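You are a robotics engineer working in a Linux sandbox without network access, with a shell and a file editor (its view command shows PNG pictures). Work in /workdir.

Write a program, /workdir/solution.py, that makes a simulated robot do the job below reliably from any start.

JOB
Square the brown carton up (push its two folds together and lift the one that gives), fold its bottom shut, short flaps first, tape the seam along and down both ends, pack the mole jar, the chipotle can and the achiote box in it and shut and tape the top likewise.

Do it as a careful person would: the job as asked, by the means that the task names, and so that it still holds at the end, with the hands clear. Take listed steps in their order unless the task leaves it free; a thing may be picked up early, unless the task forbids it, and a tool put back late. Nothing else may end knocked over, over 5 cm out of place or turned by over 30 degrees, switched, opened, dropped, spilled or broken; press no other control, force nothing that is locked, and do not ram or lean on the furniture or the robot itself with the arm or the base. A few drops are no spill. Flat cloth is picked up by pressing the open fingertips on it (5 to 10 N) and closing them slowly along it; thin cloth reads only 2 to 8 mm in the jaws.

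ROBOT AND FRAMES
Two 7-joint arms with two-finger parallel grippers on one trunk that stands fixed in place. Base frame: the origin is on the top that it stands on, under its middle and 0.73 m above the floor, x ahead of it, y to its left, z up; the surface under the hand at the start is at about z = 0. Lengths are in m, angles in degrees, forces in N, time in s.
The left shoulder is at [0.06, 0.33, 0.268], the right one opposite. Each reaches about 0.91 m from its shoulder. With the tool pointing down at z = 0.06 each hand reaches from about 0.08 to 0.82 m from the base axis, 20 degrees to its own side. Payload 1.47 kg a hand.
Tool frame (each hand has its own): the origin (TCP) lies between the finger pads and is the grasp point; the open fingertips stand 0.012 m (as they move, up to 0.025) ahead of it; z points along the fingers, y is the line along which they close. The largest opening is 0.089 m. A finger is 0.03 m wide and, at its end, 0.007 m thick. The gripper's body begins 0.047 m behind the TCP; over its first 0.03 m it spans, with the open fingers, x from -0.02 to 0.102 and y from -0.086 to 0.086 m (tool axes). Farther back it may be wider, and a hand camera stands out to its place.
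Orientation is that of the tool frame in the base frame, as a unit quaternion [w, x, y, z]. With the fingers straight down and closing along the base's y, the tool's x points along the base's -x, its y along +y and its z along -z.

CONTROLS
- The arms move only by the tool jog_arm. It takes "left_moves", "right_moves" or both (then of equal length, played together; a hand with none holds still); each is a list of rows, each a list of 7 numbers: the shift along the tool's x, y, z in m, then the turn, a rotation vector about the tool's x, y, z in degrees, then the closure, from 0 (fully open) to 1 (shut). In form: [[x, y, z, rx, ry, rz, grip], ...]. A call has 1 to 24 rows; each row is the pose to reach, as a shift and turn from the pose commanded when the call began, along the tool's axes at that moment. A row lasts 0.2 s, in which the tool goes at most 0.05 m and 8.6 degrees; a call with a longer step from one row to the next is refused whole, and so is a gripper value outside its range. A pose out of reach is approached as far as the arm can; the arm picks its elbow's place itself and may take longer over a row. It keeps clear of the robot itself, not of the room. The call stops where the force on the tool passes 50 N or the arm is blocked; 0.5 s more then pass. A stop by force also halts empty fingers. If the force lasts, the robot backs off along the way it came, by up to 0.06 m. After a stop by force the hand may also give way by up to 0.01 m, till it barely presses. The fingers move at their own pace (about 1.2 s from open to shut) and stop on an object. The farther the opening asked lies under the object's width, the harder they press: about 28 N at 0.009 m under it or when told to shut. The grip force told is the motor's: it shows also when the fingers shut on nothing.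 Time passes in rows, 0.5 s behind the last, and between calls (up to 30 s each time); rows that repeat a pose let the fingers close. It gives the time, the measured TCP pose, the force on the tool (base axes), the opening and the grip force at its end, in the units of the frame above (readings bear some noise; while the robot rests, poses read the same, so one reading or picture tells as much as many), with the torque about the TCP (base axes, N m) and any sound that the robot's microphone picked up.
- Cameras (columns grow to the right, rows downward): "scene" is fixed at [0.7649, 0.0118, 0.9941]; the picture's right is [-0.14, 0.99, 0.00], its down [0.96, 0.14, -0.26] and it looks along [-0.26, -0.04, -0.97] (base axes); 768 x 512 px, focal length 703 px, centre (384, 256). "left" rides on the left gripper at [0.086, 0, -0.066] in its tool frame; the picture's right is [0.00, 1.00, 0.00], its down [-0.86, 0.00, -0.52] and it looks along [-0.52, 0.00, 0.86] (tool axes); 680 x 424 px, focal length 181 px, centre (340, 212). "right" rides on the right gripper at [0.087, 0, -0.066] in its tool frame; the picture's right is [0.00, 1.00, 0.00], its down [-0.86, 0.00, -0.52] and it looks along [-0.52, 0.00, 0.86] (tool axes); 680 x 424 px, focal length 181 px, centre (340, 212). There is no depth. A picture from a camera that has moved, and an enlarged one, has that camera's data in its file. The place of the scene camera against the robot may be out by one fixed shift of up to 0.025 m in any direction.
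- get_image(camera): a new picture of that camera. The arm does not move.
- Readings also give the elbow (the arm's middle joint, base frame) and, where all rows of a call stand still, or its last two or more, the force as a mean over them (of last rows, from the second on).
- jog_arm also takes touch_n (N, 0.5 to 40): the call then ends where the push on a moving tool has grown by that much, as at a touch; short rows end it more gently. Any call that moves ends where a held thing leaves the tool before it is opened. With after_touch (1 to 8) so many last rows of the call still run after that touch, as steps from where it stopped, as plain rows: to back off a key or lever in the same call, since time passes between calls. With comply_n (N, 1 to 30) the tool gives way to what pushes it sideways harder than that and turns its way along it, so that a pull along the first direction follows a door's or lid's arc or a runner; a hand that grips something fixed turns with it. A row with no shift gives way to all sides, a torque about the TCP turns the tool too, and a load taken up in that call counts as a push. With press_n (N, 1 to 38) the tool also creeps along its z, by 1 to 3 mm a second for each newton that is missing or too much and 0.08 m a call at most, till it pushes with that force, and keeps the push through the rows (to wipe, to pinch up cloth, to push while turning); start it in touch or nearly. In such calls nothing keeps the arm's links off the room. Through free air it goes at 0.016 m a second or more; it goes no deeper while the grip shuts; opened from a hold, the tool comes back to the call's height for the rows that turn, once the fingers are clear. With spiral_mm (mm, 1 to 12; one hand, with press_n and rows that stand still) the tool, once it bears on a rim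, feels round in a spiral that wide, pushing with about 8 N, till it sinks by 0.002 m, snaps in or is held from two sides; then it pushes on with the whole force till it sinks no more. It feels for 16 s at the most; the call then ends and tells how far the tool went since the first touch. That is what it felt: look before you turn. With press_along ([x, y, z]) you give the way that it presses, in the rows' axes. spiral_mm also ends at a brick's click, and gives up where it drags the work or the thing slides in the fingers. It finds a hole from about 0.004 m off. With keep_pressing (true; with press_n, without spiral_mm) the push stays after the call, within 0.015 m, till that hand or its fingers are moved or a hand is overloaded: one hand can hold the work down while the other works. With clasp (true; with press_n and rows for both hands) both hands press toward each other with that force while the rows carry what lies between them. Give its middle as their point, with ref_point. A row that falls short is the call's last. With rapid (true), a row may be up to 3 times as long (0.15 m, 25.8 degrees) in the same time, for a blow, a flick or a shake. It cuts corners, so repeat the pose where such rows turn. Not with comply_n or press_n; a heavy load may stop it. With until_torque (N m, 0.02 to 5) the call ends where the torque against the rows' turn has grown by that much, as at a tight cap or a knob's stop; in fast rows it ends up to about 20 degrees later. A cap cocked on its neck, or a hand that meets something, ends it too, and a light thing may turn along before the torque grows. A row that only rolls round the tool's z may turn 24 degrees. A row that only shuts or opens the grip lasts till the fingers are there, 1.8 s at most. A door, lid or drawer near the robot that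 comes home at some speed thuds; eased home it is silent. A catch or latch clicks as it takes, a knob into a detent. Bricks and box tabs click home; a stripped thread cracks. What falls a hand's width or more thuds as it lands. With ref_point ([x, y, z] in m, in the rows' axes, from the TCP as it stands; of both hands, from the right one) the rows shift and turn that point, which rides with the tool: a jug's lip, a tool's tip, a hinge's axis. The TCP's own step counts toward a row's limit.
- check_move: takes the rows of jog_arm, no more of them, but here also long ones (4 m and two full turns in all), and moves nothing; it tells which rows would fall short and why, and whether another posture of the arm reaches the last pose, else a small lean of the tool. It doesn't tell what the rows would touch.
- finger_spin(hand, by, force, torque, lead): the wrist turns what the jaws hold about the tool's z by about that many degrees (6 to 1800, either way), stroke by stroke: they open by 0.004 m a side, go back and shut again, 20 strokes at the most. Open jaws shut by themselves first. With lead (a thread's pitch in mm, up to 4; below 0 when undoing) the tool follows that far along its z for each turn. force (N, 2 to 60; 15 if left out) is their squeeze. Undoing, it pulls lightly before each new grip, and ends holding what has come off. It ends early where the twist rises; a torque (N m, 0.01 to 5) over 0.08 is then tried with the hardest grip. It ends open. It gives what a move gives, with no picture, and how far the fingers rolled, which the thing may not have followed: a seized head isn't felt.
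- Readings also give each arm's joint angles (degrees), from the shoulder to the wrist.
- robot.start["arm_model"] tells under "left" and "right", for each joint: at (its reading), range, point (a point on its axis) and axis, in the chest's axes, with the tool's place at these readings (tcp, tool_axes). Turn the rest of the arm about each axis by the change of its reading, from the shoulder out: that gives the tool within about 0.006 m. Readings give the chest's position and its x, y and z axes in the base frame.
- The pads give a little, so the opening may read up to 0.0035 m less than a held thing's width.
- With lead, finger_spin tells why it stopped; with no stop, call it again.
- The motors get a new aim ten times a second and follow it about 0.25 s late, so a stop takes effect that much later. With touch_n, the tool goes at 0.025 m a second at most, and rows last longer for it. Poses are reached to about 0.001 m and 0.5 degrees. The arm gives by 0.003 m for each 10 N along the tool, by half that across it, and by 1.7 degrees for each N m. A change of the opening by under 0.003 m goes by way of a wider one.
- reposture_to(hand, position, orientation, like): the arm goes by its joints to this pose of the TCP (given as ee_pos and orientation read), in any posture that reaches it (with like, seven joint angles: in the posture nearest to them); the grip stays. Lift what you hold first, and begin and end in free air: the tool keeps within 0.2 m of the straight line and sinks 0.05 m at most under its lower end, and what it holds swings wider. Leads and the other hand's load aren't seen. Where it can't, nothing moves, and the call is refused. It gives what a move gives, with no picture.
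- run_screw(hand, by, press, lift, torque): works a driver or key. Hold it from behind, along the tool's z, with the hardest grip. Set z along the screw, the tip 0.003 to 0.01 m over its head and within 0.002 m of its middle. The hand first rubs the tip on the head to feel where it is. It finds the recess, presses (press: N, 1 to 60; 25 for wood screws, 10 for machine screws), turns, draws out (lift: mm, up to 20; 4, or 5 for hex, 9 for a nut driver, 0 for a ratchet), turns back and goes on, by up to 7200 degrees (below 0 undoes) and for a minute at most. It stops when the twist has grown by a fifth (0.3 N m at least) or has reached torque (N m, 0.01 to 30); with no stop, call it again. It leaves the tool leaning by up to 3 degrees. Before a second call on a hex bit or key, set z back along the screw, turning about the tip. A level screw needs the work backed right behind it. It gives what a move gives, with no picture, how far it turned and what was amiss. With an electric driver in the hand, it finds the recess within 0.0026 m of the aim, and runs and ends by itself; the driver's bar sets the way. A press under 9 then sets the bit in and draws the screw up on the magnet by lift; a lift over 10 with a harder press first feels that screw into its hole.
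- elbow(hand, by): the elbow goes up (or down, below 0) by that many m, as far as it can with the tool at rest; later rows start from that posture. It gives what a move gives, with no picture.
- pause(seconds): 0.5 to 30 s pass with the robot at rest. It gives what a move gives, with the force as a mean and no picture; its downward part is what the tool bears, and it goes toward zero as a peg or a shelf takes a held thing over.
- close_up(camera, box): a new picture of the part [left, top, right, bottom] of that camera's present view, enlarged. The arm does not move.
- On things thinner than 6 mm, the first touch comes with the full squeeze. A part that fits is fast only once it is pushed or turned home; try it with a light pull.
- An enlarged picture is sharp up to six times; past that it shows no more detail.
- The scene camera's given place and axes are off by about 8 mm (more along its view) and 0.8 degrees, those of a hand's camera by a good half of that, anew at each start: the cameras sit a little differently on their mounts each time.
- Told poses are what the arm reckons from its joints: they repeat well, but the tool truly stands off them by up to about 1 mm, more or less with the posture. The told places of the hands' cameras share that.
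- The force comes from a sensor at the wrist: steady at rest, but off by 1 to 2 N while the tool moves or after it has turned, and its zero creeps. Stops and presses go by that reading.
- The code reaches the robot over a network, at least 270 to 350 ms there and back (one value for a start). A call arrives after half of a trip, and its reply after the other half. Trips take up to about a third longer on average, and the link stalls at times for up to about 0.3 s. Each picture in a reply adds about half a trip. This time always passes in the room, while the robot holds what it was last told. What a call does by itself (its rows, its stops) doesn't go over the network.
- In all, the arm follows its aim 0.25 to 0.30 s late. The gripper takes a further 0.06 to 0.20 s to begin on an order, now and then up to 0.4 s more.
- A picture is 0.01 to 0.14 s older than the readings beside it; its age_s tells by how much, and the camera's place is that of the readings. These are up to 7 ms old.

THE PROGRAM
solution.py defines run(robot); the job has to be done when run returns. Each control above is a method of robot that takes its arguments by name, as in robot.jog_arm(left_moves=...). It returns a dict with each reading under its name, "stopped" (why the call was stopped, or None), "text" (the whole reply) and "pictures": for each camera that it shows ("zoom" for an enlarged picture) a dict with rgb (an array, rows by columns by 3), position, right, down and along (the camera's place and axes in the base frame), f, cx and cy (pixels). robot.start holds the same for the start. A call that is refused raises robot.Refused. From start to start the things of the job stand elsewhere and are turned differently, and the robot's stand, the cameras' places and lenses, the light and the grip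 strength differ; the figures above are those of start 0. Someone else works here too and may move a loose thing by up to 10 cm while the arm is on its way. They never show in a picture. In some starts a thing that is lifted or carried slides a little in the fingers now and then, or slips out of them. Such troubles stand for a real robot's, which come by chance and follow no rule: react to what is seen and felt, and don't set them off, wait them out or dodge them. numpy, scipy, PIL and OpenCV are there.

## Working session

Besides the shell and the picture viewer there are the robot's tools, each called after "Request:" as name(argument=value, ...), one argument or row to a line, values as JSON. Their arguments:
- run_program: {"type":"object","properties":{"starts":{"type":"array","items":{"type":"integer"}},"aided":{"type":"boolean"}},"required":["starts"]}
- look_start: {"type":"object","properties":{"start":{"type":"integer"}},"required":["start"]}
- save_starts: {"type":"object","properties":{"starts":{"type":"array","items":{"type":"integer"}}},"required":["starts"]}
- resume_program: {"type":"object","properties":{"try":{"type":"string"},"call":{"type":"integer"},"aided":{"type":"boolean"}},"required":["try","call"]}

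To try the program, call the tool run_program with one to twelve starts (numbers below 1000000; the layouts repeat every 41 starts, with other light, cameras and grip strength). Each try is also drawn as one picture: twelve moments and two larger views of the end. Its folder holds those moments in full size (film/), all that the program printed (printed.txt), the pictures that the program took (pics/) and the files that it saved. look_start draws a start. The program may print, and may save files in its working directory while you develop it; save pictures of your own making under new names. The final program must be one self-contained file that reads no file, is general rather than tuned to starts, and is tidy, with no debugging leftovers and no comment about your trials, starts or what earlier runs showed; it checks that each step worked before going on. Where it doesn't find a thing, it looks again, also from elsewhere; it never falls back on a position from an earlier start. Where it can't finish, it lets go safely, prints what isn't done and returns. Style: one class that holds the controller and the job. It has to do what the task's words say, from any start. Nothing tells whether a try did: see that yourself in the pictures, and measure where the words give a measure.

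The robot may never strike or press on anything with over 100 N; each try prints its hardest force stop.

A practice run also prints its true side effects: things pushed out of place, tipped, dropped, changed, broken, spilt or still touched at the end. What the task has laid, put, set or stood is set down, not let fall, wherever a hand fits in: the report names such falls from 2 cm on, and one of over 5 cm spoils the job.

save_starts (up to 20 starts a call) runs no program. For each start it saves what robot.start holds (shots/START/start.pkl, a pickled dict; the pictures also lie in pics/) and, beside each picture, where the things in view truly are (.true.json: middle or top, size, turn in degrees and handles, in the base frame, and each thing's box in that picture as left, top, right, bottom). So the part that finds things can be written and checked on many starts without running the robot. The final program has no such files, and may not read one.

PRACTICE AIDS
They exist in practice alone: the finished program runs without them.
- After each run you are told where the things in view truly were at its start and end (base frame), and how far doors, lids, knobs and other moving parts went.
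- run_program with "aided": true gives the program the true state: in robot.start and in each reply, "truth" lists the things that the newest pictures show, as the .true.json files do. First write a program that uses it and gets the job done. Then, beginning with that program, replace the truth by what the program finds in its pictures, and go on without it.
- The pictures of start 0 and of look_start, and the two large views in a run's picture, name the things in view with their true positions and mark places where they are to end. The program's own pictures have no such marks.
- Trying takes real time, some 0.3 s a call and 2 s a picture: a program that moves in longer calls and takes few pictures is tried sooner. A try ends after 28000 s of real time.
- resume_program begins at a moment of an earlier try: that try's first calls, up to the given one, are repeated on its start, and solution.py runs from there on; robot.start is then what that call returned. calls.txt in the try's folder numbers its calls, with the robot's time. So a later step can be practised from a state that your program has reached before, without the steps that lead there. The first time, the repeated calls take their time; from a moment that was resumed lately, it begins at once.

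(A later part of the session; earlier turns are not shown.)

View /tmp/m.png

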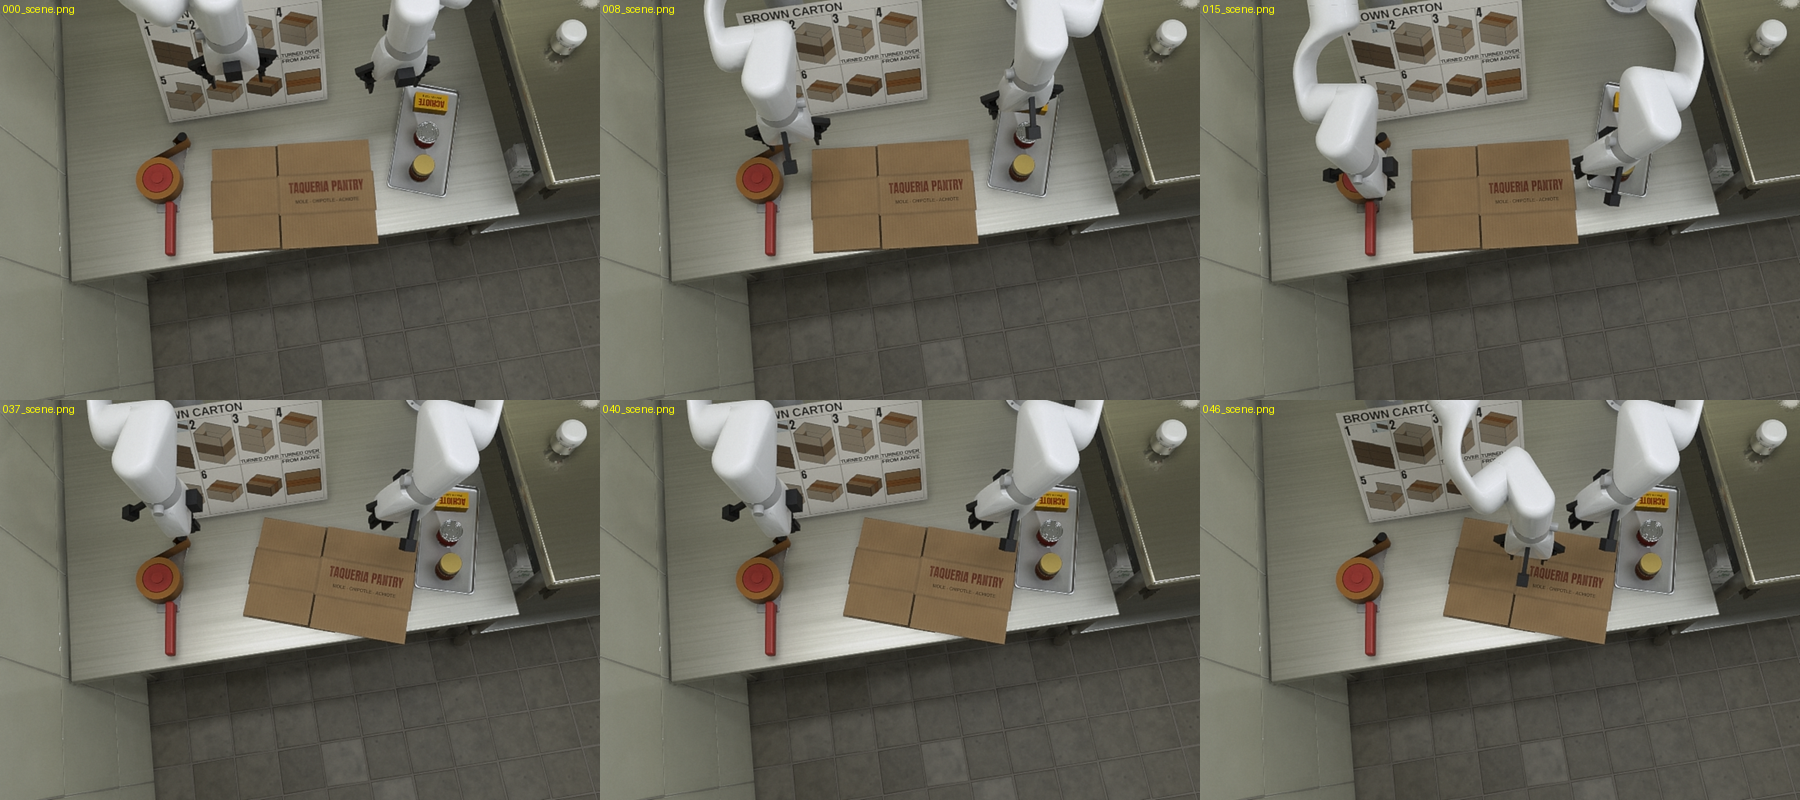

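```bash
cd /workdir && ./go.sh 0 1; cat > dev/raiselog.py <<'E'
import sys,glob; sys.path.insert(0,'/workdir/dev')
from lib import *
import re
for d in sorted(sum((glob.glob('/workdir/runs/%s*'%g) for g in sys.argv[1:]),[])):
    try: L=readlog(d); out=open(d+'/out.txt').read()
    except Exception as e: continue
    m=re.search(r'== 1 .* call (\d+)',out); n=re.search(r'== 2 .* call (\d+)',out)
    if not m: continue
    row=[]; on=False
    for k in range(int(m[1]),int(n[1]) if n else len(L)):
        c,a,r=L[k]
        if c!='jog_arm' or 'left_moves' not in a or 'right_moves' not in a: on=False; continue
        pl,pr=np.array(r['left_ee_pos']),np.array(r['right_ee_pos']); u=(pl-pr)/np.linalg.norm(pl-pr)
        if a.get('touch_n')==5: on=True; row.append('|')
        if on: row.append('%.0f/%.0f:%.1f(%.1f)'%(1e3*pl[2],1e3*np.linalg.norm(pl-pr),(np.array(r['left_wrist_force'])-r['right_wrist_force'])@u/2, r['left_wrist_force'][2]))
    print(d.split('/')[-1][:3]+d.split('start')[-1].rjust(7),*row, re.findall(r'pushed ([\d.]+)',out))
E
python3 dev/raiselog.py 054 055 056
```

```text
054     19 | 39/452:0.2(-0.2) 38/424:7.9(1.9) 51/421:24.2(1.1) ['6.5']
054     20 | 40/451:0.0(-0.1) 38/425:7.5(2.2) 53/422:21.5(1.4) ['6.8']
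054     21 | 39/450:-0.1(0.1) 38/424:7.3(2.2) 51/422:19.0(1.5) ['6.4']
054     22 | 39/451:-0.0(-0.2) 38/424:7.5(0.6) 51/422:21.6(1.2) ['6.4']
054     23 | 39/451:-0.0(0.0) 38/425:6.8(0.9) 52/421:19.2(1.2) ['6.7']
054     24 | 40/451:-0.1(0.2) 38/424:7.1(0.9) 51/421:20.2(0.5) ['6.3']
055     25 | 38/451:-0.3(-0.2) 36/424:7.4(2.7) 44/421:22.0(0.9) ['4.8']
055     26 | 39/451:0.0(0.2) 37/425:7.3(1.6) 50/423:20.5(1.2) ['6.0']
055     28 | 39/450:0.1(0.0) 38/425:8.6(2.5) 50/421:22.8(1.1) ['6.1']
055     29 | 39/451:-0.2(-0.2) 37/426:6.4(2.6) 51/423:18.1(1.0) ['6.5']
055     30 | 39/451:-0.0(0.2) 37/424:6.1(2.4) 49/422:18.7(0.9) ['5.4']
055     31 | 39/451:0.1(0.2) 37/426:7.8(2.1) 48/422:22.6(1.4) ['5.7']
055     32 | 39/451:-0.0(0.0) 38/425:7.5(1.7) 53/422:21.1(0.9) ['7.0']
055     33 | 39/450:-0.0(0.4) 37/425:7.4(2.1) 51/422:19.6(0.8) ['6.4']
056     16 | 38/451:0.1(0.2) 37/425:7.5(2.3) 52/422:20.3(1.1) ['6.8']
056      2 | 39/451:0.0(-0.1) 37/424:8.5(2.6) 50/421:23.1(0.9) ['6.2']
056     34 | 38/451:-0.0(0.0) 37/425:7.4(0.1) 52/423:20.0(0.9) ['6.9']
056     35 | 38/451:0.0(-0.2) 37/425:8.5(2.6) 48/422:23.2(1.3) ['5.6']
056     36 | 39/450:-0.1(0.1) 38/415:2.5(1.2) | 40/450:0.1(0.2) 39/426:8.4(1.4) 53/422:24.4(1.5) ['6.7']
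056     37 | 39/452:-0.0(0.2) 36/424:7.5(3.4) 46/420:24.4(0.7) ['5.0']
056     39 | 39/452:-0.1(-0.3) 36/425:8.0(1.9) 46/422:23.1(0.6) ['5.4']
056     40 | 39/450:0.0(0.2) 38/424:8.9(2.7) 51/421:23.9(1.3) ['6.2']
```

Request:
run_program(
  starts=[933758],
  aided=true,
)

```text
start 933758: the program ran to its end; ended at 79 s after 36 calls; force stops 0; side effects: none; picture: runs/059_start933758/film.png
truly, at the start (base frame, m): mole jar middle [0.575, 0.199, 0.038], turned -100.0 degrees; brown carton inside top [0.622, -0.215, 0.089], turned 85.0 degrees; chipotle can middle [0.486, 0.232, 0.027], turned -118.0 degrees; achiote box middle [0.397, 0.264, 0.019], turned -106.0 degrees; carton leaflet middle [0.242, -0.208, 0.133], turned 90.0 degrees; aluminum tray middle [0.486, 0.232, 0.007], turned -110.0 degrees; brown carton back top flap middle [0.5, -0.033, 0.012], turned to 0.0 degrees (shut 90.0, open 0.0); brown carton left top flap middle [0.484, -0.237, 0.009], turned to 0.0 degrees (shut 90.0, open 0.0); brown carton front top flap middle [0.484, -0.202, 0.002], turned to 0.0 degrees (shut 90.0, open 0.0); brown carton back wall middle [0.593, -0.042, 0.012], turned to 178.0 degrees (shut 90.0, open 0.0); brown carton left wall middle [0.574, -0.246, 0.009], turned to 2.0 degrees (shut 90.0, open 0.0); red tape gun middle [0.542, -0.442, 0.029], turned 175.0 degrees; brown carton back bottom flap middle [0.687, -0.051, 0.012], turned to 0.0 degrees (shut 90.0, open 0.0); brown carton left bottom flap middle [0.664, -0.254, 0.009], turned to 0.0 degrees (shut 90.0, open 0.0); brown carton front bottom flap middle [0.671, -0.22, 0.002], turned to 0.0 degrees (shut 90.0, open 0.0)
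truly, at the end (base frame, m): brown carton middle [0.503, -0.059, 0.002], turned 85.0 degrees; mole jar middle [0.575, 0.199, 0.038], turned -100.0 degrees; chipotle can middle [0.486, 0.232, 0.027], turned -118.0 degrees; achiote box middle [0.397, 0.264, 0.019], turned -106.0 degrees; brown carton right wall middle [0.513, 0.06, 0.089], turned to 91.8 degrees (shut 90.0, open 0.0); brown carton back wall middle [0.502, -0.064, 0.175], turned to 88.2 degrees (shut 90.0, open 0.0); brown carton right bottom flap middle [0.603, 0.052, 0.089], turned to -0.0 degrees (shut 90.0, open 0.0); brown carton right top flap middle [0.424, 0.068, 0.089], turned to -0.0 degrees (shut 90.0, open 0.0); brown carton back bottom flap middle [0.596, -0.073, 0.175], turned to 0.1 degrees (shut 90.0, open 0.0); brown carton back top flap middle [0.409, -0.056, 0.175], turned to 0.1 degrees (shut 90.0, open 0.0); brown carton left wall middle [0.492, -0.183, 0.089], turned to 91.8 degrees (shut 90.0, open 0.0); brown carton left bottom flap middle [0.581, -0.191, 0.089], turned to -0.0 degrees (shut 90.0, open 0.0); brown carton left top flap middle [0.402, -0.175, 0.089], turned to -0.0 degrees (shut 90.0, open 0.0); red tape gun middle [0.542, -0.442, 0.029], turned 175.0 degrees; aluminum tray middle [0.486, 0.232, 0.007], turned -110.0 degrees; brown carton front bottom flap middle [0.596, -0.067, 0.002], turned to 0.1 degrees (shut 90.0, open 0.0)
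truly, parts that move: brown carton back top flap turns from 90 (shut) to 0 (open) degrees: 0 at the start, 0 to 0.1 on the way, 0.1 at the end; brown carton left top flap turns from 90 (shut) to 0 (open) degrees: 0 at the start, 0 to 0 on the way, -0 at the end; brown carton front top flap turns from 90 (shut) to 0 (open) degrees: 0 at the start, 0 to 0.2 on the way, 0.2 at the end; brown carton back wall turns from 90 (shut) to 0 (open) degrees: 178 at the start, 45 to 178 on the way, 88.2 at the end; brown carton left wall turns from 90 (shut) to 0 (open) degrees: 2 at the start, 2 to 135.1 on the way, 91.8 at the end; brown carton back bottom flap turns from 90 (shut) to 0 (open) degrees: 0 at the start, 0 to 0.1 on the way, 0.1 at the end; brown carton left bottom flap turns from 90 (shut) to 0 (open) degrees: 0 at the start, 0 to 0 on the way, -0 at the end; brown carton front bottom flap turns from 90 (shut) to 0 (open) degrees: 0 at the start, 0 to 0.1 on the way, 0.1 at the end
last step 2
```

```bash
cd /workdir && cat runs/059_start933758/out.txt; python3 dev/raiselog.py 059; cat > dev/probe.py <<'E'
def run(robot):
    r=robot.start
    print({k:v for k,v in r.items() if any(s in k for s in ('ee_pos','wrist_force','orient','stopped','width','heard'))})
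    for c in ('left','right'): robot.get_image(camera=c)
E
cp dev/probe.py solution.py
```

```text
== 0 find the things call 0 t=0
 see carton 0.592 -0.128 85 q0.88 
 see leaflet 0.342 -0.208 1 q0.16 
 see carton 0.578 -0.123 86 q0.94 err -7 3 1.6
 see carton 0.587 -0.128 85 q-3.10 err 2 -1 -0.1
 see leaflet 0.342 -0.207 1 q0.22 
 see gun 0.636 -0.434 175 q0.75 err -1 0 0.3
 see box 0.397 0.264 254 q0.92 err 0 -0 0.2
 see can 0.487 0.230 285 q0.70 err 1 -2 0.0
 see jar 0.576 0.197 263 q0.69 err 1 -2 0.0
 see tray 0.486 0.229 340 q0.44 
== 1 square the carton call 8 t=13
room 0.005680426597751077
 see carton 0.586 -0.128 84 q0.96 err 1 -1 -0.4
  pushed 6.2  F [ 1.2 18.9  1. ] [ -1.2 -19.7   0. ]
  up 89.2  F [0.9 1.7 2.8] [-1.  -1.4 -1.2]
  press 92.4  F [0.5 1.1 7.2] [-1.3 -1.1 -1. ]
  bent 135.1  F [-2.4  9.3 31.6] [ 0.   0.1 -0.1]
halt in row 5 (left hand): the held thing left the tool; the commanded pose is now the measured o
  back 92.9  F [-0.9 -0.4  6.5] [-0.1  0.3  0.2]
 see carton 0.501 -0.062 84 -3.0 q0.92 err -2 -0 -1.4
== 2 stand it bottom up call 36 t=77
The carton is packed, and taped shut at the bottom and the top.
059 933758 | 40/451:0.1(-0.2) 37/423:6.3(1.2) 51/420:19.3(1.0) ['6.2']
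```

Request:
resume_program(
  try="058_start933758",
  call=18,
  aided=true,
)

```text
start 933758: the program ran to its end; ended at 38 s after 2 calls; force stops 0; side effects: pantry box back is still touched; pantry box left is still touched; picture: runs/060_start933758/film.png
truly, at the start (base frame, m): mole jar middle [0.575, 0.199, 0.038], turned -100.0 degrees; brown carton inside top [0.622, -0.215, 0.089], turned 85.0 degrees; chipotle can middle [0.486, 0.232, 0.027], turned -118.0 degrees; achiote box middle [0.397, 0.264, 0.019], turned -106.0 degrees; carton leaflet middle [0.242, -0.208, 0.133], turned 90.0 degrees; aluminum tray middle [0.486, 0.232, 0.007], turned -110.0 degrees; brown carton back top flap middle [0.5, -0.033, 0.012], turned to 0.0 degrees (shut 90.0, open 0.0); brown carton left top flap middle [0.484, -0.237, 0.009], turned to 0.0 degrees (shut 90.0, open 0.0); brown carton front top flap middle [0.484, -0.202, 0.002], turned to 0.0 degrees (shut 90.0, open 0.0); brown carton back wall middle [0.593, -0.042, 0.012], turned to 178.0 degrees (shut 90.0, open 0.0); brown carton left wall middle [0.574, -0.246, 0.009], turned to 2.0 degrees (shut 90.0, open 0.0); red tape gun middle [0.542, -0.442, 0.029], turned 175.0 degrees; brown carton back bottom flap middle [0.687, -0.051, 0.012], turned to 0.0 degrees (shut 90.0, open 0.0); brown carton left bottom flap middle [0.664, -0.254, 0.009], turned to 0.0 degrees (shut 90.0, open 0.0); brown carton front bottom flap middle [0.671, -0.22, 0.002], turned to 0.0 degrees (shut 90.0, open 0.0)
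truly, at the end (base frame, m): brown carton middle [0.577, -0.213, 0.002], turned 85.0 degrees; mole jar middle [0.575, 0.199, 0.038], turned -100.0 degrees; brown carton inside top [0.622, -0.218, 0.089], turned 85.0 degrees; achiote box middle [0.397, 0.264, 0.019], turned -106.0 degrees; brown carton right wall middle [0.597, -0.009, 0.005], turned to 2.0 degrees (shut 90.0, open 0.0); brown carton left wall middle [0.574, -0.248, 0.009], turned to 2.0 degrees (shut 90.0, open 0.0); red tape gun middle [0.542, -0.442, 0.029], turned 175.0 degrees; brown carton back wall middle [0.593, -0.044, 0.012], turned to 178.0 degrees (shut 90.0, open 0.0); brown carton right bottom flap middle [0.686, -0.018, 0.005], turned to -0.0 degrees (shut 90.0, open 0.0); brown carton right top flap middle [0.507, -0.001, 0.005], turned to -0.0 degrees (shut 90.0, open 0.0); brown carton left bottom flap middle [0.663, -0.257, 0.009], turned to 0.0 degrees (shut 90.0, open 0.0); brown carton left top flap middle [0.484, -0.24, 0.009], turned to 0.0 degrees (shut 90.0, open 0.0); brown carton back bottom flap middle [0.687, -0.053, 0.012], turned to 0.0 degrees (shut 90.0, open 0.0); brown carton back top flap middle [0.5, -0.035, 0.012], turned to 0.0 degrees (shut 90.0, open 0.0); brown carton front bottom flap middle [0.671, -0.222, 0.002], turned to 0.0 degrees (shut 90.0, open 0.0); brown carton front top flap middle [0.484, -0.204, 0.002], turned to 0.0 degrees (shut 90.0, open 0.0)
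truly, parts that move: brown carton back top flap turns from 90 (shut) to 0 (open) degrees: 0 at the start, 0 to 0 on the way, 0 at the end; brown carton left top flap turns from 90 (shut) to 0 (open) degrees: 0 at the start, 0 to 0 on the way, 0 at the end; brown carton front top flap turns from 90 (shut) to 0 (open) degrees: 0 at the start, 0 to 0 on the way, 0 at the end; brown carton back wall turns from 90 (shut) to 0 (open) degrees: 178 at the start, 178 to 178 on the way, 178 at the end; brown carton left wall turns from 90 (shut) to 0 (open) degrees: 2 at the start, 2 to 2 on the way, 2 at the end; brown carton back bottom flap turns from 90 (shut) to 0 (open) degrees: 0 at the start, 0 to 0 on the way, 0 at the end; brown carton left bottom flap turns from 90 (shut) to 0 (open) degrees: 0 at the start, 0 to 0 on the way, 0 at the end; brown carton front bottom flap turns from 90 (shut) to 0 (open) degrees: 0 at the start, 0 to 0 on the way, 0 at the end
{'stopped': None, 'left_ee_pos': [0.6065, 0.0718, 0.0382], 'left_orientation': [0.189, 0.981, -0.045, -0.008], 'left_wrist_force': [-0.4, 6.6, 2.2], 'left_gripper_width': 0.0232, 'right_ee_pos': [0.564, -0.3482, 0.0277], 'right_orientation': [0.043, -0.667, 0.742, 0.039], 'right_wrist_force': [-0.4, -6.8, 1.0], 'right_gripper_width': 0.0}
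```

Request:
resume_program(
  try="058_start933758",
  call=19,
  aided=true,
)

```text
start 933758: the program ran to its end; ended at 41 s after 2 calls; force stops 0; side effects: pantry box back is still touched; pantry box left is still touched; picture: runs/061_start933758/film.png
truly, at the start (base frame, m): mole jar middle [0.575, 0.199, 0.038], turned -100.0 degrees; brown carton inside top [0.622, -0.215, 0.089], turned 85.0 degrees; chipotle can middle [0.486, 0.232, 0.027], turned -118.0 degrees; achiote box middle [0.397, 0.264, 0.019], turned -106.0 degrees; carton leaflet middle [0.242, -0.208, 0.133], turned 90.0 degrees; aluminum tray middle [0.486, 0.232, 0.007], turned -110.0 degrees; brown carton back top flap middle [0.5, -0.033, 0.012], turned to 0.0 degrees (shut 90.0, open 0.0); brown carton left top flap middle [0.484, -0.237, 0.009], turned to 0.0 degrees (shut 90.0, open 0.0); brown carton front top flap middle [0.484, -0.202, 0.002], turned to 0.0 degrees (shut 90.0, open 0.0); brown carton back wall middle [0.593, -0.042, 0.012], turned to 178.0 degrees (shut 90.0, open 0.0); brown carton left wall middle [0.574, -0.246, 0.009], turned to 2.0 degrees (shut 90.0, open 0.0); red tape gun middle [0.542, -0.442, 0.029], turned 175.0 degrees; brown carton back bottom flap middle [0.687, -0.051, 0.012], turned to 0.0 degrees (shut 90.0, open 0.0); brown carton left bottom flap middle [0.664, -0.254, 0.009], turned to 0.0 degrees (shut 90.0, open 0.0); brown carton front bottom flap middle [0.671, -0.22, 0.002], turned to 0.0 degrees (shut 90.0, open 0.0)
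truly, at the end (base frame, m): brown carton middle [0.576, -0.227, 0.005], turned 85.0 degrees; mole jar middle [0.575, 0.199, 0.038], turned -100.0 degrees; brown carton inside top [0.62, -0.234, 0.092], turned 85.0 degrees; chipotle can middle [0.486, 0.232, 0.027], turned -118.0 degrees; achiote box middle [0.397, 0.264, 0.019], turned -106.0 degrees; brown carton left wall middle [0.573, -0.263, 0.011], turned to 2.1 degrees (shut 90.0, open 0.0); brown carton right wall middle [0.595, -0.023, 0.014], turned to 2.0 degrees (shut 90.0, open 0.0); brown carton left bottom flap middle [0.663, -0.271, 0.011], turned to 0.0 degrees (shut 90.0, open 0.0); red tape gun middle [0.542, -0.442, 0.029], turned 175.0 degrees; brown carton left top flap middle [0.483, -0.254, 0.011], turned to 0.0 degrees (shut 90.0, open 0.0); brown carton back wall middle [0.592, -0.059, 0.02], turned to 178.0 degrees (shut 90.0, open 0.0); brown carton right bottom flap middle [0.685, -0.032, 0.014], turned to -0.0 degrees (shut 90.0, open 0.0); brown carton right top flap middle [0.506, -0.015, 0.014], turned to -0.0 degrees (shut 90.0, open 0.0); brown carton front bottom flap middle [0.67, -0.236, 0.005], turned to 0.0 degrees (shut 90.0, open 0.0); brown carton front top flap middle [0.483, -0.219, 0.005], turned to 0.0 degrees (shut 90.0, open 0.0); brown carton back bottom flap middle [0.685, -0.067, 0.02], turned to 0.0 degrees (shut 90.0, open 0.0)
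truly, parts that move: brown carton back top flap turns from 90 (shut) to 0 (open) degrees: 0 at the start, 0 to 0 on the way, 0 at the end; brown carton left top flap turns from 90 (shut) to 0 (open) degrees: 0 at the start, 0 to 0 on the way, 0 at the end; brown carton front top flap turns from 90 (shut) to 0 (open) degrees: 0 at the start, 0 to 0 on the way, 0 at the end; brown carton back wall turns from 90 (shut) to 0 (open) degrees: 178 at the start, 178 to 178 on the way, 178 at the end; brown carton left wall turns from 90 (shut) to 0 (open) degrees: 2 at the start, 2 to 2.1 on the way, 2.1 at the end; brown carton back bottom flap turns from 90 (shut) to 0 (open) degrees: 0 at the start, 0 to 0 on the way, 0 at the end; brown carton left bottom flap turns from 90 (shut) to 0 (open) degrees: 0 at the start, 0 to 0 on the way, 0 at the end; brown carton front bottom flap turns from 90 (shut) to 0 (open) degrees: 0 at the start, 0 to 0 on the way, 0 at the end
{'stopped': None, 'left_ee_pos': [0.6045, 0.0577, 0.0516], 'left_orientation': [0.189, 0.981, -0.045, -0.009], 'left_wrist_force': [0.7, 5.9, -0.3], 'left_gripper_width': 0.0232, 'right_ee_pos': [0.5672, -0.3339, 0.0313], 'right_orientation': [0.046, -0.669, 0.741, 0.038], 'right_wrist_force': [-0.8, -4.8, 6.6], 'right_gripper_width': 0.0}
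```

```bash
cd /workdir && python3 - <<'E'
import sys; sys.path.insert(0,'dev')
from ed import *
sub('/workdir/dev/raiselog.py',"on=False; continue","continue","row.append('%.0f/%.0f:%.1f(%.1f)'%(1e3*pl[2],1e3*np.linalg.norm(pl-pr),(np.array(r['left_wrist_force'])-r['right_wrist_force'])@u/2, r['left_wrist_force'][2]))","row.append('z%.1f/%.0f:%.1f(%.1f)'%(1e3*pr[2],1e3*np.linalg.norm(pl-pr),(np.array(r['left_wrist_force'])-r['right_wrist_force'])@u/2, r['right_wrist_force'][2]))")
E
python3 dev/raiselog.py 046 054 055 056 059
```

```text
046     13 | z28.5/450:0.1(-0.1) z27.5/425:7.9(0.9) z27.8/422:21.6(-0.2) z26.9/398:4.6(0.7) z28.4/324:1.7(0.0) ['5.9']
046     14 | z29.3/450:0.1(-0.2) z28.6/425:9.5(2.0) z28.5/422:24.3(-0.1) z27.5/398:5.1(0.1) z30.0/323:1.7(-0.2) ['6.1']
046     15 | z29.0/451:0.3(0.2) z28.8/424:7.9(1.8) z28.5/421:22.5(0.2) z27.4/398:4.8(0.4) z28.5/324:2.4(-0.2) ['5.5']
046     16 | z28.8/450:0.1(0.1) z28.0/425:8.1(3.3) z27.7/423:20.8(5.4) z26.6/398:4.3(1.1) z28.8/323:2.4(-0.1) ['6.8']
046     18 | z28.3/451:-0.1(-0.1) z30.0/424:8.0(1.5) z31.5/422:22.9(-1.0) z27.1/398:4.6(-0.7) z29.7/324:2.2(-1.3) ['5.5']
046     30 | z29.1/450:-0.4(0.0) z28.7/424:6.7(0.8) z28.4/421:19.1(0.0) z27.6/398:4.2(0.2) z29.2/324:1.6(-0.1) ['5.8']
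054     19 | z28.1/452:0.2(0.0) z26.5/424:7.9(1.2) z26.2/421:24.2(2.0) z26.0/397:4.0(0.6) z28.5/324:1.1(1.6) ['6.5']
054     20 | z28.2/451:0.0(-0.4) z26.9/425:7.5(1.5) z27.0/422:21.5(2.9) z26.3/398:4.2(0.4) z28.8/323:1.6(-0.2) ['6.8']
054     21 | z28.9/450:-0.1(0.4) z27.4/424:7.3(1.5) z27.5/422:19.0(1.6) z26.5/398:3.9(0.0) z28.8/322:1.5(-0.6) ['6.4']
054     22 | z29.2/451:-0.0(0.1) z27.6/424:7.5(0.2) z27.8/422:21.6(1.5) z27.1/397:4.0(0.5) z29.3/323:2.0(-0.4) ['6.4']
054     23 | z28.5/451:-0.0(-0.1) z26.5/425:6.8(0.6) z26.7/421:19.2(3.0) z25.9/399:3.6(0.0) z28.7/324:3.1(-1.5) ['6.7']
054     24 | z28.9/451:-0.1(0.1) z27.4/424:7.1(0.9) z27.6/421:20.2(2.1) z26.9/396:4.1(0.1) z29.0/325:2.0(0.2) ['6.3']
055     25 | z29.3/451:-0.3(0.0) z30.9/424:7.4(1.9) z31.4/421:22.0(-0.6) z28.3/398:3.3(0.4) z28.7/325:2.3(-1.5) ['4.8']
055     26 | z28.2/451:0.0(-0.2) z28.1/425:7.3(0.6) z27.8/423:20.5(-0.2) z26.8/399:4.0(0.2) z29.4/323:1.9(-1.1) ['6.0']
055     28 | z28.6/450:0.1(0.2) z27.7/425:8.6(1.8) z27.7/421:22.8(1.4) z27.4/398:4.2(-0.3) z29.8/322:1.8(-0.6) ['6.1']
055     29 | z28.9/451:-0.2(0.1) z27.3/426:6.4(1.4) z27.6/423:18.1(1.6) z27.1/398:3.9(-0.4) z28.4/323:1.5(-0.2) ['6.5']
055     30 | z28.5/451:-0.0(0.1) z28.7/424:6.1(1.4) z27.6/422:18.7(0.1) z26.7/399:4.0(-0.1) z29.9/324:2.3(-1.8) ['5.4']
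055     31 | z28.1/451:0.1(-0.6) z28.7/426:7.8(0.7) z29.4/422:22.6(-0.4) z27.0/399:5.1(0.2) z28.6/324:1.3(-0.2) ['5.7']
055     32 | z27.7/451:-0.0(0.1) z26.8/425:7.5(2.6) z26.7/422:21.1(4.9) z25.8/399:4.0(0.7) z28.6/323:1.7(1.7) ['7.0']
055     33 | z29.3/450:-0.0(0.1) z27.7/425:7.4(1.3) z27.6/422:19.6(1.9) z26.9/398:3.6(-0.2) z29.6/322:2.1(-1.2) ['6.4']
056     16 | z28.9/451:0.1(0.1) z27.3/425:7.5(1.4) z27.6/422:20.3(3.4) z26.5/398:4.1(1.2) z30.0/322:2.7(-1.4) ['6.8']
056      2 | z29.6/451:0.0(0.1) z28.3/424:8.5(1.5) z28.1/421:23.1(0.0) z27.4/397:4.2(-0.1) z29.4/322:2.3(-1.4) ['6.2']
056     34 | z28.5/451:-0.0(0.1) z27.1/425:7.4(2.4) z27.4/423:20.0(4.5) z26.9/399:4.3(0.4) z29.1/324:3.2(-0.2) ['6.9']
056     35 | z28.5/451:0.0(-0.1) z28.1/425:8.5(1.7) z27.7/422:23.2(-0.1) z27.1/399:5.2(-0.1) z29.9/323:2.8(-1.1) ['5.6']
056     36 | z29.8/450:-0.1(0.1) z30.2/415:2.5(4.4) z156.6/451:-0.3(-0.1) z156.4/451:-0.3(-0.1) z51.3/450:-0.1(0.1) | z28.8/450:0.1(0.0) z27.8/426:8.4(2.9) z28.0/422:24.4(5.7) z26.3/399:5.8(1.2) z29.3/323:1.6(-0.9) ['6.7']
056     37 | z28.6/452:-0.0(0.3) z28.4/424:7.5(2.2) z28.2/420:24.4(-0.1) z26.5/397:4.2(0.3) z29.0/324:0.9(1.3) ['5.0']
056     39 | z28.6/452:-0.1(0.1) z29.6/425:8.0(1.4) z30.8/422:23.1(-0.5) z26.4/399:5.0(-1.0) z28.5/324:1.7(-0.4) ['5.4']
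056     40 | z28.4/450:0.0(-0.2) z28.1/424:8.9(1.9) z27.6/421:23.9(0.1) z27.0/397:4.8(-0.2) z29.5/323:1.9(-1.3) ['6.2']
059 933758 | z27.8/451:0.1(-0.1) z27.4/423:6.3(1.0) z26.6/420:19.3(0.0) z26.2/397:3.7(0.0) z28.6/323:2.4(-1.2) ['6.2']
```

```bash
cd /workdir && python3 - <<'E'
import sys; sys.path.insert(0,'dev')
from ed import *
sub('e_job',
'''        steps = self.approach("carton", way, [goal])[0]
        self.move(steps[1:2])
        self.press("right", -UP, 7, self.force("right"), 0.0005, 0.02)
        self.go("right", moved(steps[2]["right"], (self.aim["right"][0] - steps[2]["right"][0]) * UP), step=0.008, turn=2)
        self.shift("right", 0.08 * UP)
        self.note("carton", goal)
''','''        self.slide("carton", way, [goal], 7)
        self.note("carton", goal)
''',
'''            touch = [poke(placed(vec(-0.02, 0, 0.014), p), axes_of(p)[2], 0, 0.0) for p in (pose, goal)]
            return [{"right": w} for w in (moved(touch[0], 0.14 * UP), moved(touch[0], 0.008 * UP), touch[1])]
''','''            return [poke(placed(vec(-0.02, 0, 0.014), p), axes_of(p)[2], 0, 0.0) for p in (pose, goal)]
''',
'''    # ------------------------------------------------------------ squaring
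''','''    def slide(self, name, way, options, newtons):
        """Presses the right hand's fingertips on a thing and slides it over the table. way(pose, option) gives their first and last pose."""
        def steps(pose, option):
            first, last = way(pose, option)
            return [{"right": w} for w in (moved(first, (0.18 - first[0][2]) * UP), moved(first, 0.01 * UP), last)]

        _, low, end = self.approach(name, steps, options)[0]
        self.come_down(low)
        if not self.press("right", -UP, newtons, self.force("right"), 0.0005, 0.025):
            raise Trouble(f"the fingertips have missed the {name}")
        self.go("right", moved(end["right"], (self.aim["right"][0] - end["right"][0]) * UP), step=0.008, turn=2, touch_n=14)
        self.shift("right", 0.08 * UP)

    # ------------------------------------------------------------ squaring
''',
'''        rest = self.squeeze()
        self.move([self.fold_step(wall, start, -0.007)], step=0.004)
        if start < 10:
            if self.squeeze() - rest < 3:
                raise Trouble("the fingers have missed the folds")
            self.move([self.fold_step(wall, 7, -0.014), self.fold_step(wall, 7, -0.02 - 0.003 * self.failures)], step=0.003)
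            self.show("pushed")  # DEV
        del self.things["carton"]
        if not (self.move(steps[3:9], step=0.012, touch_n=12) and self.move(steps[9:], step=0.012)):
            self.move([self.fold_step(wall, start, -0.007), steps[1]], step=0.012)
            raise Trouble("the fold does not give")
''','''        rest, flat = self.squeeze(), start < 10

        def push(way, least, **options):
            if not self.move(way, **options):
                self.move([self.fold_step(wall, start, -0.007), steps[1]], step=0.012)
                raise Trouble("the fold does not give")
            if flat and self.squeeze() - rest < least:
                raise Trouble("a finger has come off its fold")

        push([self.fold_step(wall, start, gap, seat=0.001) for gap in (0.007, -0.007)], 3, step=0.004)
        if flat:
            push([self.fold_step(wall, 7, gap, seat=0.001) for gap in (-0.014, -0.02 - 0.002 * self.failures)], 12, step=0.003)
            self.show("pushed")  # DEV
        del self.things["carton"]
        push(steps[3:9], 2, step=0.012, touch_n=12)
        push(steps[9:], -np.inf, step=0.012)
''',
'''    def fold_step(self, pose, angle, gap=0.0, rise=0.0, sink=0.0):''','''    def fold_step(self, pose, angle, gap=0.0, rise=0.0, sink=0.0, seat=0.0):''',
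'''        Each has an edge of a fingertip in the groove of its fold, or stands a gap off it."""''',
'''        Each has an edge of a fingertip in the groove of its fold, or stands a gap off it.
        rise lifts both hands, sink lowers the one at the upper fold and seat the one on the table."""''',
'''(0.03 * sin(lean) + rise) * UP''','''(0.03 * sin(lean) + rise - seat) * UP''',
'''        track = (wall - 0.03, 0.04), (wall - 0.011, -0.05 if self.upright else -0.056), (wall, 0.02), (0.035, 0.012), (0.06, 0.13)
''','''        track = (wall - 0.04, low), (wall - 0.011, low), (wall, 0.02), (0.035, 0.012), (0.045, 0.055), (wall - 0.045, 0.05)
''',
'''        wall = -END - ROLLER_RADIUS
        track''','''        wall, low = -END - ROLLER_RADIUS, -0.05 if self.upright else -0.056
        track''',
'''        self.go("right", self.roller_at(0.035, 0.03), steps[-1]["right"], step=0.015)
''','''        self.move(steps[-2:] + steps[:1], step=0.02)
''',
'''        for _ in range(4):
            self.stand_back()
            self.find("tape gun")
            if self.lie == "tape gun":
                return
            if self.lie == "upside down":
                self.fetch_gun()
                self.take("right", "tape gun", self.somersault)
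                self.go("right", *(moved(w, 0, 1.0) for w in self.somersault(self.pose["tape gun"])), step=0.015, turn=5)
                self.release("right", vec(*placed(0.22 * X, self.pose["tape gun"])[:2], 12), 0.35)
            else:
                steps = self.approach("tape gun", push, (0, -20), ("scene", "right"))[0]
                self.come_down(steps[1])
                self.move(steps[2:], step=0.005, touch_n=6)
                self.shift("right", 0.08 * UP)
''','''        def draw_in(pose, option):
            top = placed(as_it_lies(HUB + 0.029 * UP, self.lie), pose) + 0.029 * UP
            by = (placed(HUB, self.home["tape gun"][0]) - top) * (1, 1, 0)
            return [poke(top + s * unit(by), rot(UP, option[0]) @ X, option[1], 0.45, edge=-0.015) for s in (0, min(norm(by), 0.18))]

        def grasp(tilt):
            return [{"right": w} for w in self.gun_grasp(self.pose["tape gun"], tilt)]

        for _ in range(6):
            self.stand_back()
            self.find("tape gun")
            self.fence()
            if self.lie == "on edge":
                steps = self.approach("tape gun", push, (0, -20), ("scene", "right"))[0]
                self.come_down(steps[1])
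                self.move(steps[2:], step=0.005, touch_n=6)
                self.shift("right", 0.08 * UP)
            elif (norm(placed(HUB, self.pose["tape gun"]) - placed(HUB, self.home["tape gun"][0])) > 0.04
                  and self.choose(grasp, GUN_TILTS, ("tape gun", "table"))[1] < 0.2):
                self.slide("tape gun", draw_in, list(product((0, 40, -40), (0, -15, -30))), 11)
            elif self.lie == "upside down":
                self.fetch_gun()
                self.take("right", "tape gun", self.somersault)
                self.go("right", *(moved(w, 0, 1.0) for w in self.somersault(self.pose["tape gun"])), step=0.015, turn=5)
                self.release("right", vec(*placed(0.22 * X, self.pose["tape gun"])[:2], 12), 0.35)
            else:
                return
''',
'''        """Looks how the gun lies and, if it has fallen on edge or upside down, turns it the right way up."""''',
'''        """Looks how the fallen gun lies, draws it into reach and turns it the right way up."""''',
'''        if self.failures:
            self.right_the_gun()''','''        if "tape gun" in self.home:
            self.right_the_gun()''')
sub('d_find',
'''    def fence(self):
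        """Keeps the arms from what may stand beside and behind the things on the table."""
        sides = [middle[1] + s * np.abs(R[1]) @ half for name, blocks in self.things.items()
                 if name in ("tape gun", "tray") for middle, R, half in blocks for s in (-1, 1)]
        right, left = min([-0.6] + [y - 0.09 for y in sides]), max([0.46] + [y + 0.02 for y in sides])
''','''    def fence(self, spare=(-0.01, -0.01)):
        """Keeps the arms from what may stand beside and behind the things on the table, beyond this much room to the right and left."""
        sides = [middle[1] + s * np.abs(R[1]) @ half for name, blocks in self.things.items()
                 if name in ("tape gun", "tray") for middle, R, half in blocks for s in (-1, 1)]
        right, left = self.free = min([self.free[0]] + [y - spare[0] for y in sides]), max([self.free[1]] + [y + spare[1] for y in sides])
''',
'''0.04, 0.008, 88, 4))
        self.fence()''','''0.04, 0.008, 88, 4))
        self.fence((0.09, 0.02))''')
sub('c_motion','''        self.table_end = None''','''        self.free = -0.6, 0.46  # between these y the table is known to be free of the room
        self.table_end = None''')
sub('/workdir/dev/harness.py',"s.__dict__.setdefault('lie', 'tape gun')","s.__dict__.setdefault('lie', 'tape gun'); s.free = s.things['room'][0][0][1] + .1, s.things['room'][1][0][1] - .5")
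E
cat dev/dry.py; cat dev/exp_drop.py
```

```text
"""Dry run of all steps in the kinematic mock: python3 dev/dry.py START [first last]; sensor checks are ignored."""
import os; os.environ['OMP_NUM_THREADS']=os.environ['OPENBLAS_NUM_THREADS']='1'
import sys,glob,re,time,os,pickle,traceback,numpy as np
sys.path.insert(0,'/workdir/dev'); sys.path.insert(0,'/workdir')
from mock import Mock
np.set_printoptions(precision=3, suppress=True, linewidth=160)
def load():
    src=''
    for f in sorted(glob.glob('/workdir/src/*.py')):
        s=open(f).read()
        if os.path.basename(f)[0]>='e':
            s=s.replace('raise Trouble(','(')
            s=''.join(l for l in s.splitlines(True) if '# DEV' not in l or 'DRY' in l)
        src+=s
    ns={}; f='/tmp/dry_src_%d.py'%(os.getpid()%50); open(f,'w').write(src); exec(compile(src,f,'exec'),ns); return ns
def true(ns,s):
    import tab
    vec,rot,UP=ns['vec'],ns['rot'],ns['UP']; T=tab.truth(s); o={}
    i=T['brown carton inside']; o['carton']=vec(*(i['top']+rot(UP,i['yaw']-90)@vec(-.045,.085,0))[:2],i['yaw'])
    t=T['carton leaflet']; o['leaflet']=vec(*(t['centre']+rot(UP,t['yaw']-90)@vec(.096,0,0))[:2],t['yaw']-90)
    if 'red tape gun' in T: g=T['red tape gun']; o['tape gun']=vec(*(g['centre']+rot(UP,g['yaw'])@vec(-.092,-.017,0))[:2],g['yaw'])
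    if 'aluminum tray' in T: g=T['aluminum tray']; o['tray']=vec(*g['centre'][:2],g['yaw']+90)
    for n in ns['GOODS']:
        if n in T: o[n]=vec(*T[n]['centre'][:2],T[n]['yaw'])
    o.setdefault('tape gun',vec(*{30:(.812,-.444,186),16:(.71,-.364,185),18:(.688,-.432,170),7:(.713,-.509,161),8:(.649,-.47,160),4:(.636,-.414,196),5:(.676,-.427,157)}.get(s,(o['carton'][0]+.08,-.46,180))))
    j,c,b=ns['GOODS']; o.setdefault(c,o.get('tray',vec(.4,.3,0)))
    if j not in o: o[j]=2*o[c]-o[b]
    if b not in o: o[b]=vec(*(2*o[c]-o[j])[:2],o['tray'][2]+90)
    return o
def make(start):
    ns=load()
    class Dry(ns['Packer']):
        def report(s,*a): pass
        def show(s,*a): pass
        def survey(s):
            if os.environ.get('SEE'): return ns['Packer'].survey(s)
            for n,p in true(ns,start).items(): s.note(n,p)
            s.fence(); s.table_end=s.pose['carton'][0]+.04; s.stand_back()
        def find(s,name,cameras=None): return []
        def press(s,*a,**k): return True
        def check_strip(s,*a,**k): return True
        def seen_inside(s,name): return np.zeros(3)
        def check_held(s): pass
        def handle_width(s): return 70.
        def squeeze(s): s.sq=getattr(s,'sq',0)+5; return s.sq
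        def force(s,h): return np.array([0,0,10.*s.holding_down*(h=='left')])
        def width(s,h): return 0
    d=Dry(Mock(ns,start)); return ns,d
def one(a):
    import io,contextlib
    start,last=a; ns,d=make(start); T=time.process_time(); out=''
    for k,(text,f) in enumerate(d.steps()[:last+1]):
        buf=io.StringIO(); bad=False
        with contextlib.redirect_stdout(buf):
            try: f()
            except ns['Trouble'] as e: print('TROUBLE',e,[x.name for x in traceback.extract_tb(e.__traceback__)][1:]); bad=True
        if buf.getvalue(): out+='\n   [%d] '%k+buf.getvalue().strip().replace('\n','; ')
        if k==3: spot=d.pose['carton'][:2]; out+=' spot %s'%spot
        if bad: break
    return re.sub(r'(?<=\d)\.(?=[ \]])','',re.sub(r'(?<=\S) +',' ','%d: cpu %.0f'%(start,time.process_time()-T)+out))
if __name__=='__main__':
    from multiprocessing import Pool
    last=int(sys.argv[2]) if len(sys.argv)>2 else 99
    starts=range(41) if sys.argv[1]=='all' else [int(a) for a in sys.argv[1].split(',')]
    for o in Pool(2).imap(one,[(s,last) for s in starts]): print(o,flush=True)
def gun(s):
    for cam in ('scene','right','left'):
        for t in s.robot.get_image(camera=cam).get('truth',[]):
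            if 'gun' in t['name']: return t
def tell(s,tag):
    g=gun(s); p,R=s.measured('right')
    if not g: return say(tag,'unseen')
    say(tag,s.robot.n,'tilt',g['tilt'],'yaw',g['yaw'],'h',g['handles'][0]); print(tag,g['tilt'],g['yaw'],g['handles'][0])
    return g
def run(robot):
    s=Dev(robot,STATE); s.step=STATE[1]
    wall=-END-ROLLER_RADIUS; W=[(wall-.03,.04),(wall-.011,-.03),(wall,.026),(-.1,.08),(wall-.08,.06)]
    for k in ORDER:
        for s.failures in (1,2,3):
            if s.attempt('take',s.take_gun): break
            s.attempt('back off',s.back_off)
        else: return tell(s,'lost')
        w=W[k]; s.go('right',s.roller_at(wall-.03,w[1]),s.roller_at(*w))
        del s.held['right']; s.note('tape gun',s.pose['tape gun']); s.grip('right',.6); s.call('pause',seconds=1); s.shift('right',-.05*s.aim['right'][1][:,2]); s.call('pause',seconds=2)
        g=tell(s,'drop %.2f %.2f:'%w)
        if g and g['centre'][2]<0: break
```

```bash
cd /workdir && python3 - <<'E'
import sys; sys.path.insert(0,'dev')
from ed import *
cut('e_job','    def take_gun(self):','    def roller_at(','''    def take_gun(self):
        """Lifts the gun off the table and tells how wide its handle looks."""
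        if "tape gun" in self.home:
            self.right_the_gun()
        self.gun_tilt = self.take("right", "tape gun", self.gun_grasp, GUN_TILTS)
        gripped = self.handle_width()
        self.shift("right", 0.08 * UP, step=0.012)
        return gripped

    def bring_gun(self):
        """Brings the gun to the start of a strip, and looks how it then lies in the fingers."""
        gripped = self.take_gun()
        self.reach(self.strip_way(self.pose["carton"]))
        tilt = 43 * (self.handle_width() / max(gripped, 1) - 1.015)
        print("handle %.1f" % tilt)  # DEV
        if abs(tilt) > 8:
            raise Trouble("the tape gun has slid in the fingers")
        self.gun_tilt += tilt

''')
cut('e_job','    def tape_half(self):','    def face_the_gun(','''    def tape_half(self):
        if not self.new_strip:
            if self.holding_down:
                self.face_the_end()
                self.find("carton")
            else:
                self.hold_down()
            self.bring_gun()
            self.lay_strip()
        if "tape gun" in self.home:
            if not self.held:
                self.take_gun()
            self.put_back("right")
        self.check_strip()
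        self.taped_at = self.pose["carton"][2]

''')
sub('e_job','''        self.move(steps[-2:] + steps[:1], step=0.02)
''','''        self.new_strip = True
        self.move(steps[-2:] + steps[:1], step=0.02)
''','''        if shows.min() < 0.09:
''','''        self.new_strip = False
        if shows.min() < 0.09:
''')
sub('c_motion','''        self.lie = "tape gun"''','''        self.new_strip = False  # whether a strip has been laid and not yet looked at
        self.lie = "tape gun"''')
sub('/workdir/dev/dry.py','s.fence();','s.fence((.09,.02));','def check_strip(s,*a,**k): return True','def check_strip(s,*a,**k): s.new_strip=False',"if k==3: spot=d.pose['carton'][:2]; out+=' spot %s'%spot","if k in (3,7,14,18): out+=' (%.2f %.2f %.0f)'%tuple(d.pose['carton']%(9,9,180)-(0,9*(d.pose['carton'][1]<0),0))")
sub('/workdir/dev/harness.py',"s.__dict__.setdefault('lie', 'tape gun');","")
E
time timeout 550 python3 dev/dry.py 0,3,12,16,24,30,31,36 2>&1 | tail -60
```

```text
0: cpu 37 (0.51 -0.10 95)
   [6] no glide right (0.50 -0.10 123) (0.48 -0.16 123)
   [17] no glide right
   [18] reach 0.37 left leaflet gap 0.028 ball 14 slack 12 haste 19 [ 54 -1 -8 139 7 27 163]; reach 0.34 left leaflet gap 0.036 ball 14 slack 12 haste 17 [ 42 -0 2 138 21 28 163] (0.48 -0.16 123)
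   [19] no glide right
3: cpu 22 (0.53 -0.00 95)
   [6] no glide right; no glide right (0.53 -0.00 95)
   [8] no glide right; no glide right
   [14] place 0.39 [ 0.552 -0.001 -65 ] (0.55 -0.00 115)
   [17] no glide right; no glide right
   [18] place 0.4 [ 0.552 -0.001 -65 ] (0.55 -0.00 115)
   [19] no glide right; no glide right
12: cpu 24 (0.52 -0.06 115)
   [6] no glide right; no glide right (0.52 -0.06 115)
   [8] no glide right; no glide right (0.55 -0.03 123)
   [17] no glide right; no glide right (0.55 -0.03 123)
   [19] no glide right; no glide right
16: cpu 30 (0.55 0.00 95) (0.55 0.00 95) (0.56 0.01 115)
   [17] no glide right; no glide right (0.56 0.01 115)
   [19] no glide right; no glide right
24: cpu 20 (0.51 -0.09 115)
   [6] no glide right; no glide right (0.51 -0.09 115)
   [8] no glide right (0.55 -0.06 115)
   [17] no glide right; no glide right (0.55 -0.06 115)
   [19] no glide right; no glide right
30: cpu 103 (0.61 -0.18 106)
   [4] reach 0.4 left carton gap 0.025 ball 17 slack 28 haste 8 [ 40 35 0 58 -2 67 145]; reach 0.4 right carton gap 0.025 ball 17 slack 58 haste 6 [ 1 15 1 88 18 71 69]
   [6] no glide right; reach 0.13 right leaflet gap 0.034 ball 13 slack 6 haste 16 [ -61 -41 67 140 169 46 -126]; no glide right (0.65 -0.09 123)
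   [14] place 0.34 [ 0.689 -0.004 -65 ] (0.69 -0.00 115)
   [17] no glide right; no glide right
   [18] reach 0.35 left leaflet gap 0.067 ball 14 slack 12 haste 22 [ -9 70 45 42 -10 61 48]; reach 0.33 left leaflet gap 0.022 ball 14 slack 19 haste 25 [ 84 46 -56 116 21 16 156]; reach 0.06 right leaflet gap 0.008 ball 14 slack 6 haste 23 [ 85 41 -54 119 7 15 169] (0.69 -0.00 115)
   [19] no glide right; no glide right
31: cpu 29 (0.54 -0.07 95)
   [6] no glide right; no glide right (0.51 -0.07 106)
   [8] no glide right; no glide right (0.59 -0.04 115)
   [17] no glide right; no glide right (0.59 -0.04 115)
   [19] no glide right; no glide right
36: cpu 49 (0.59 -0.00 115)
   [6] no glide right; no glide right (0.59 -0.00 115)
   [8] no glide right; no glide right (0.63 0.03 115)
   [17] no glide right; no glide right (0.63 0.03 115)
   [19] no glide right; no glide right
real	2m52.204s
user	5m14.918s
sys	0m0.499s
```

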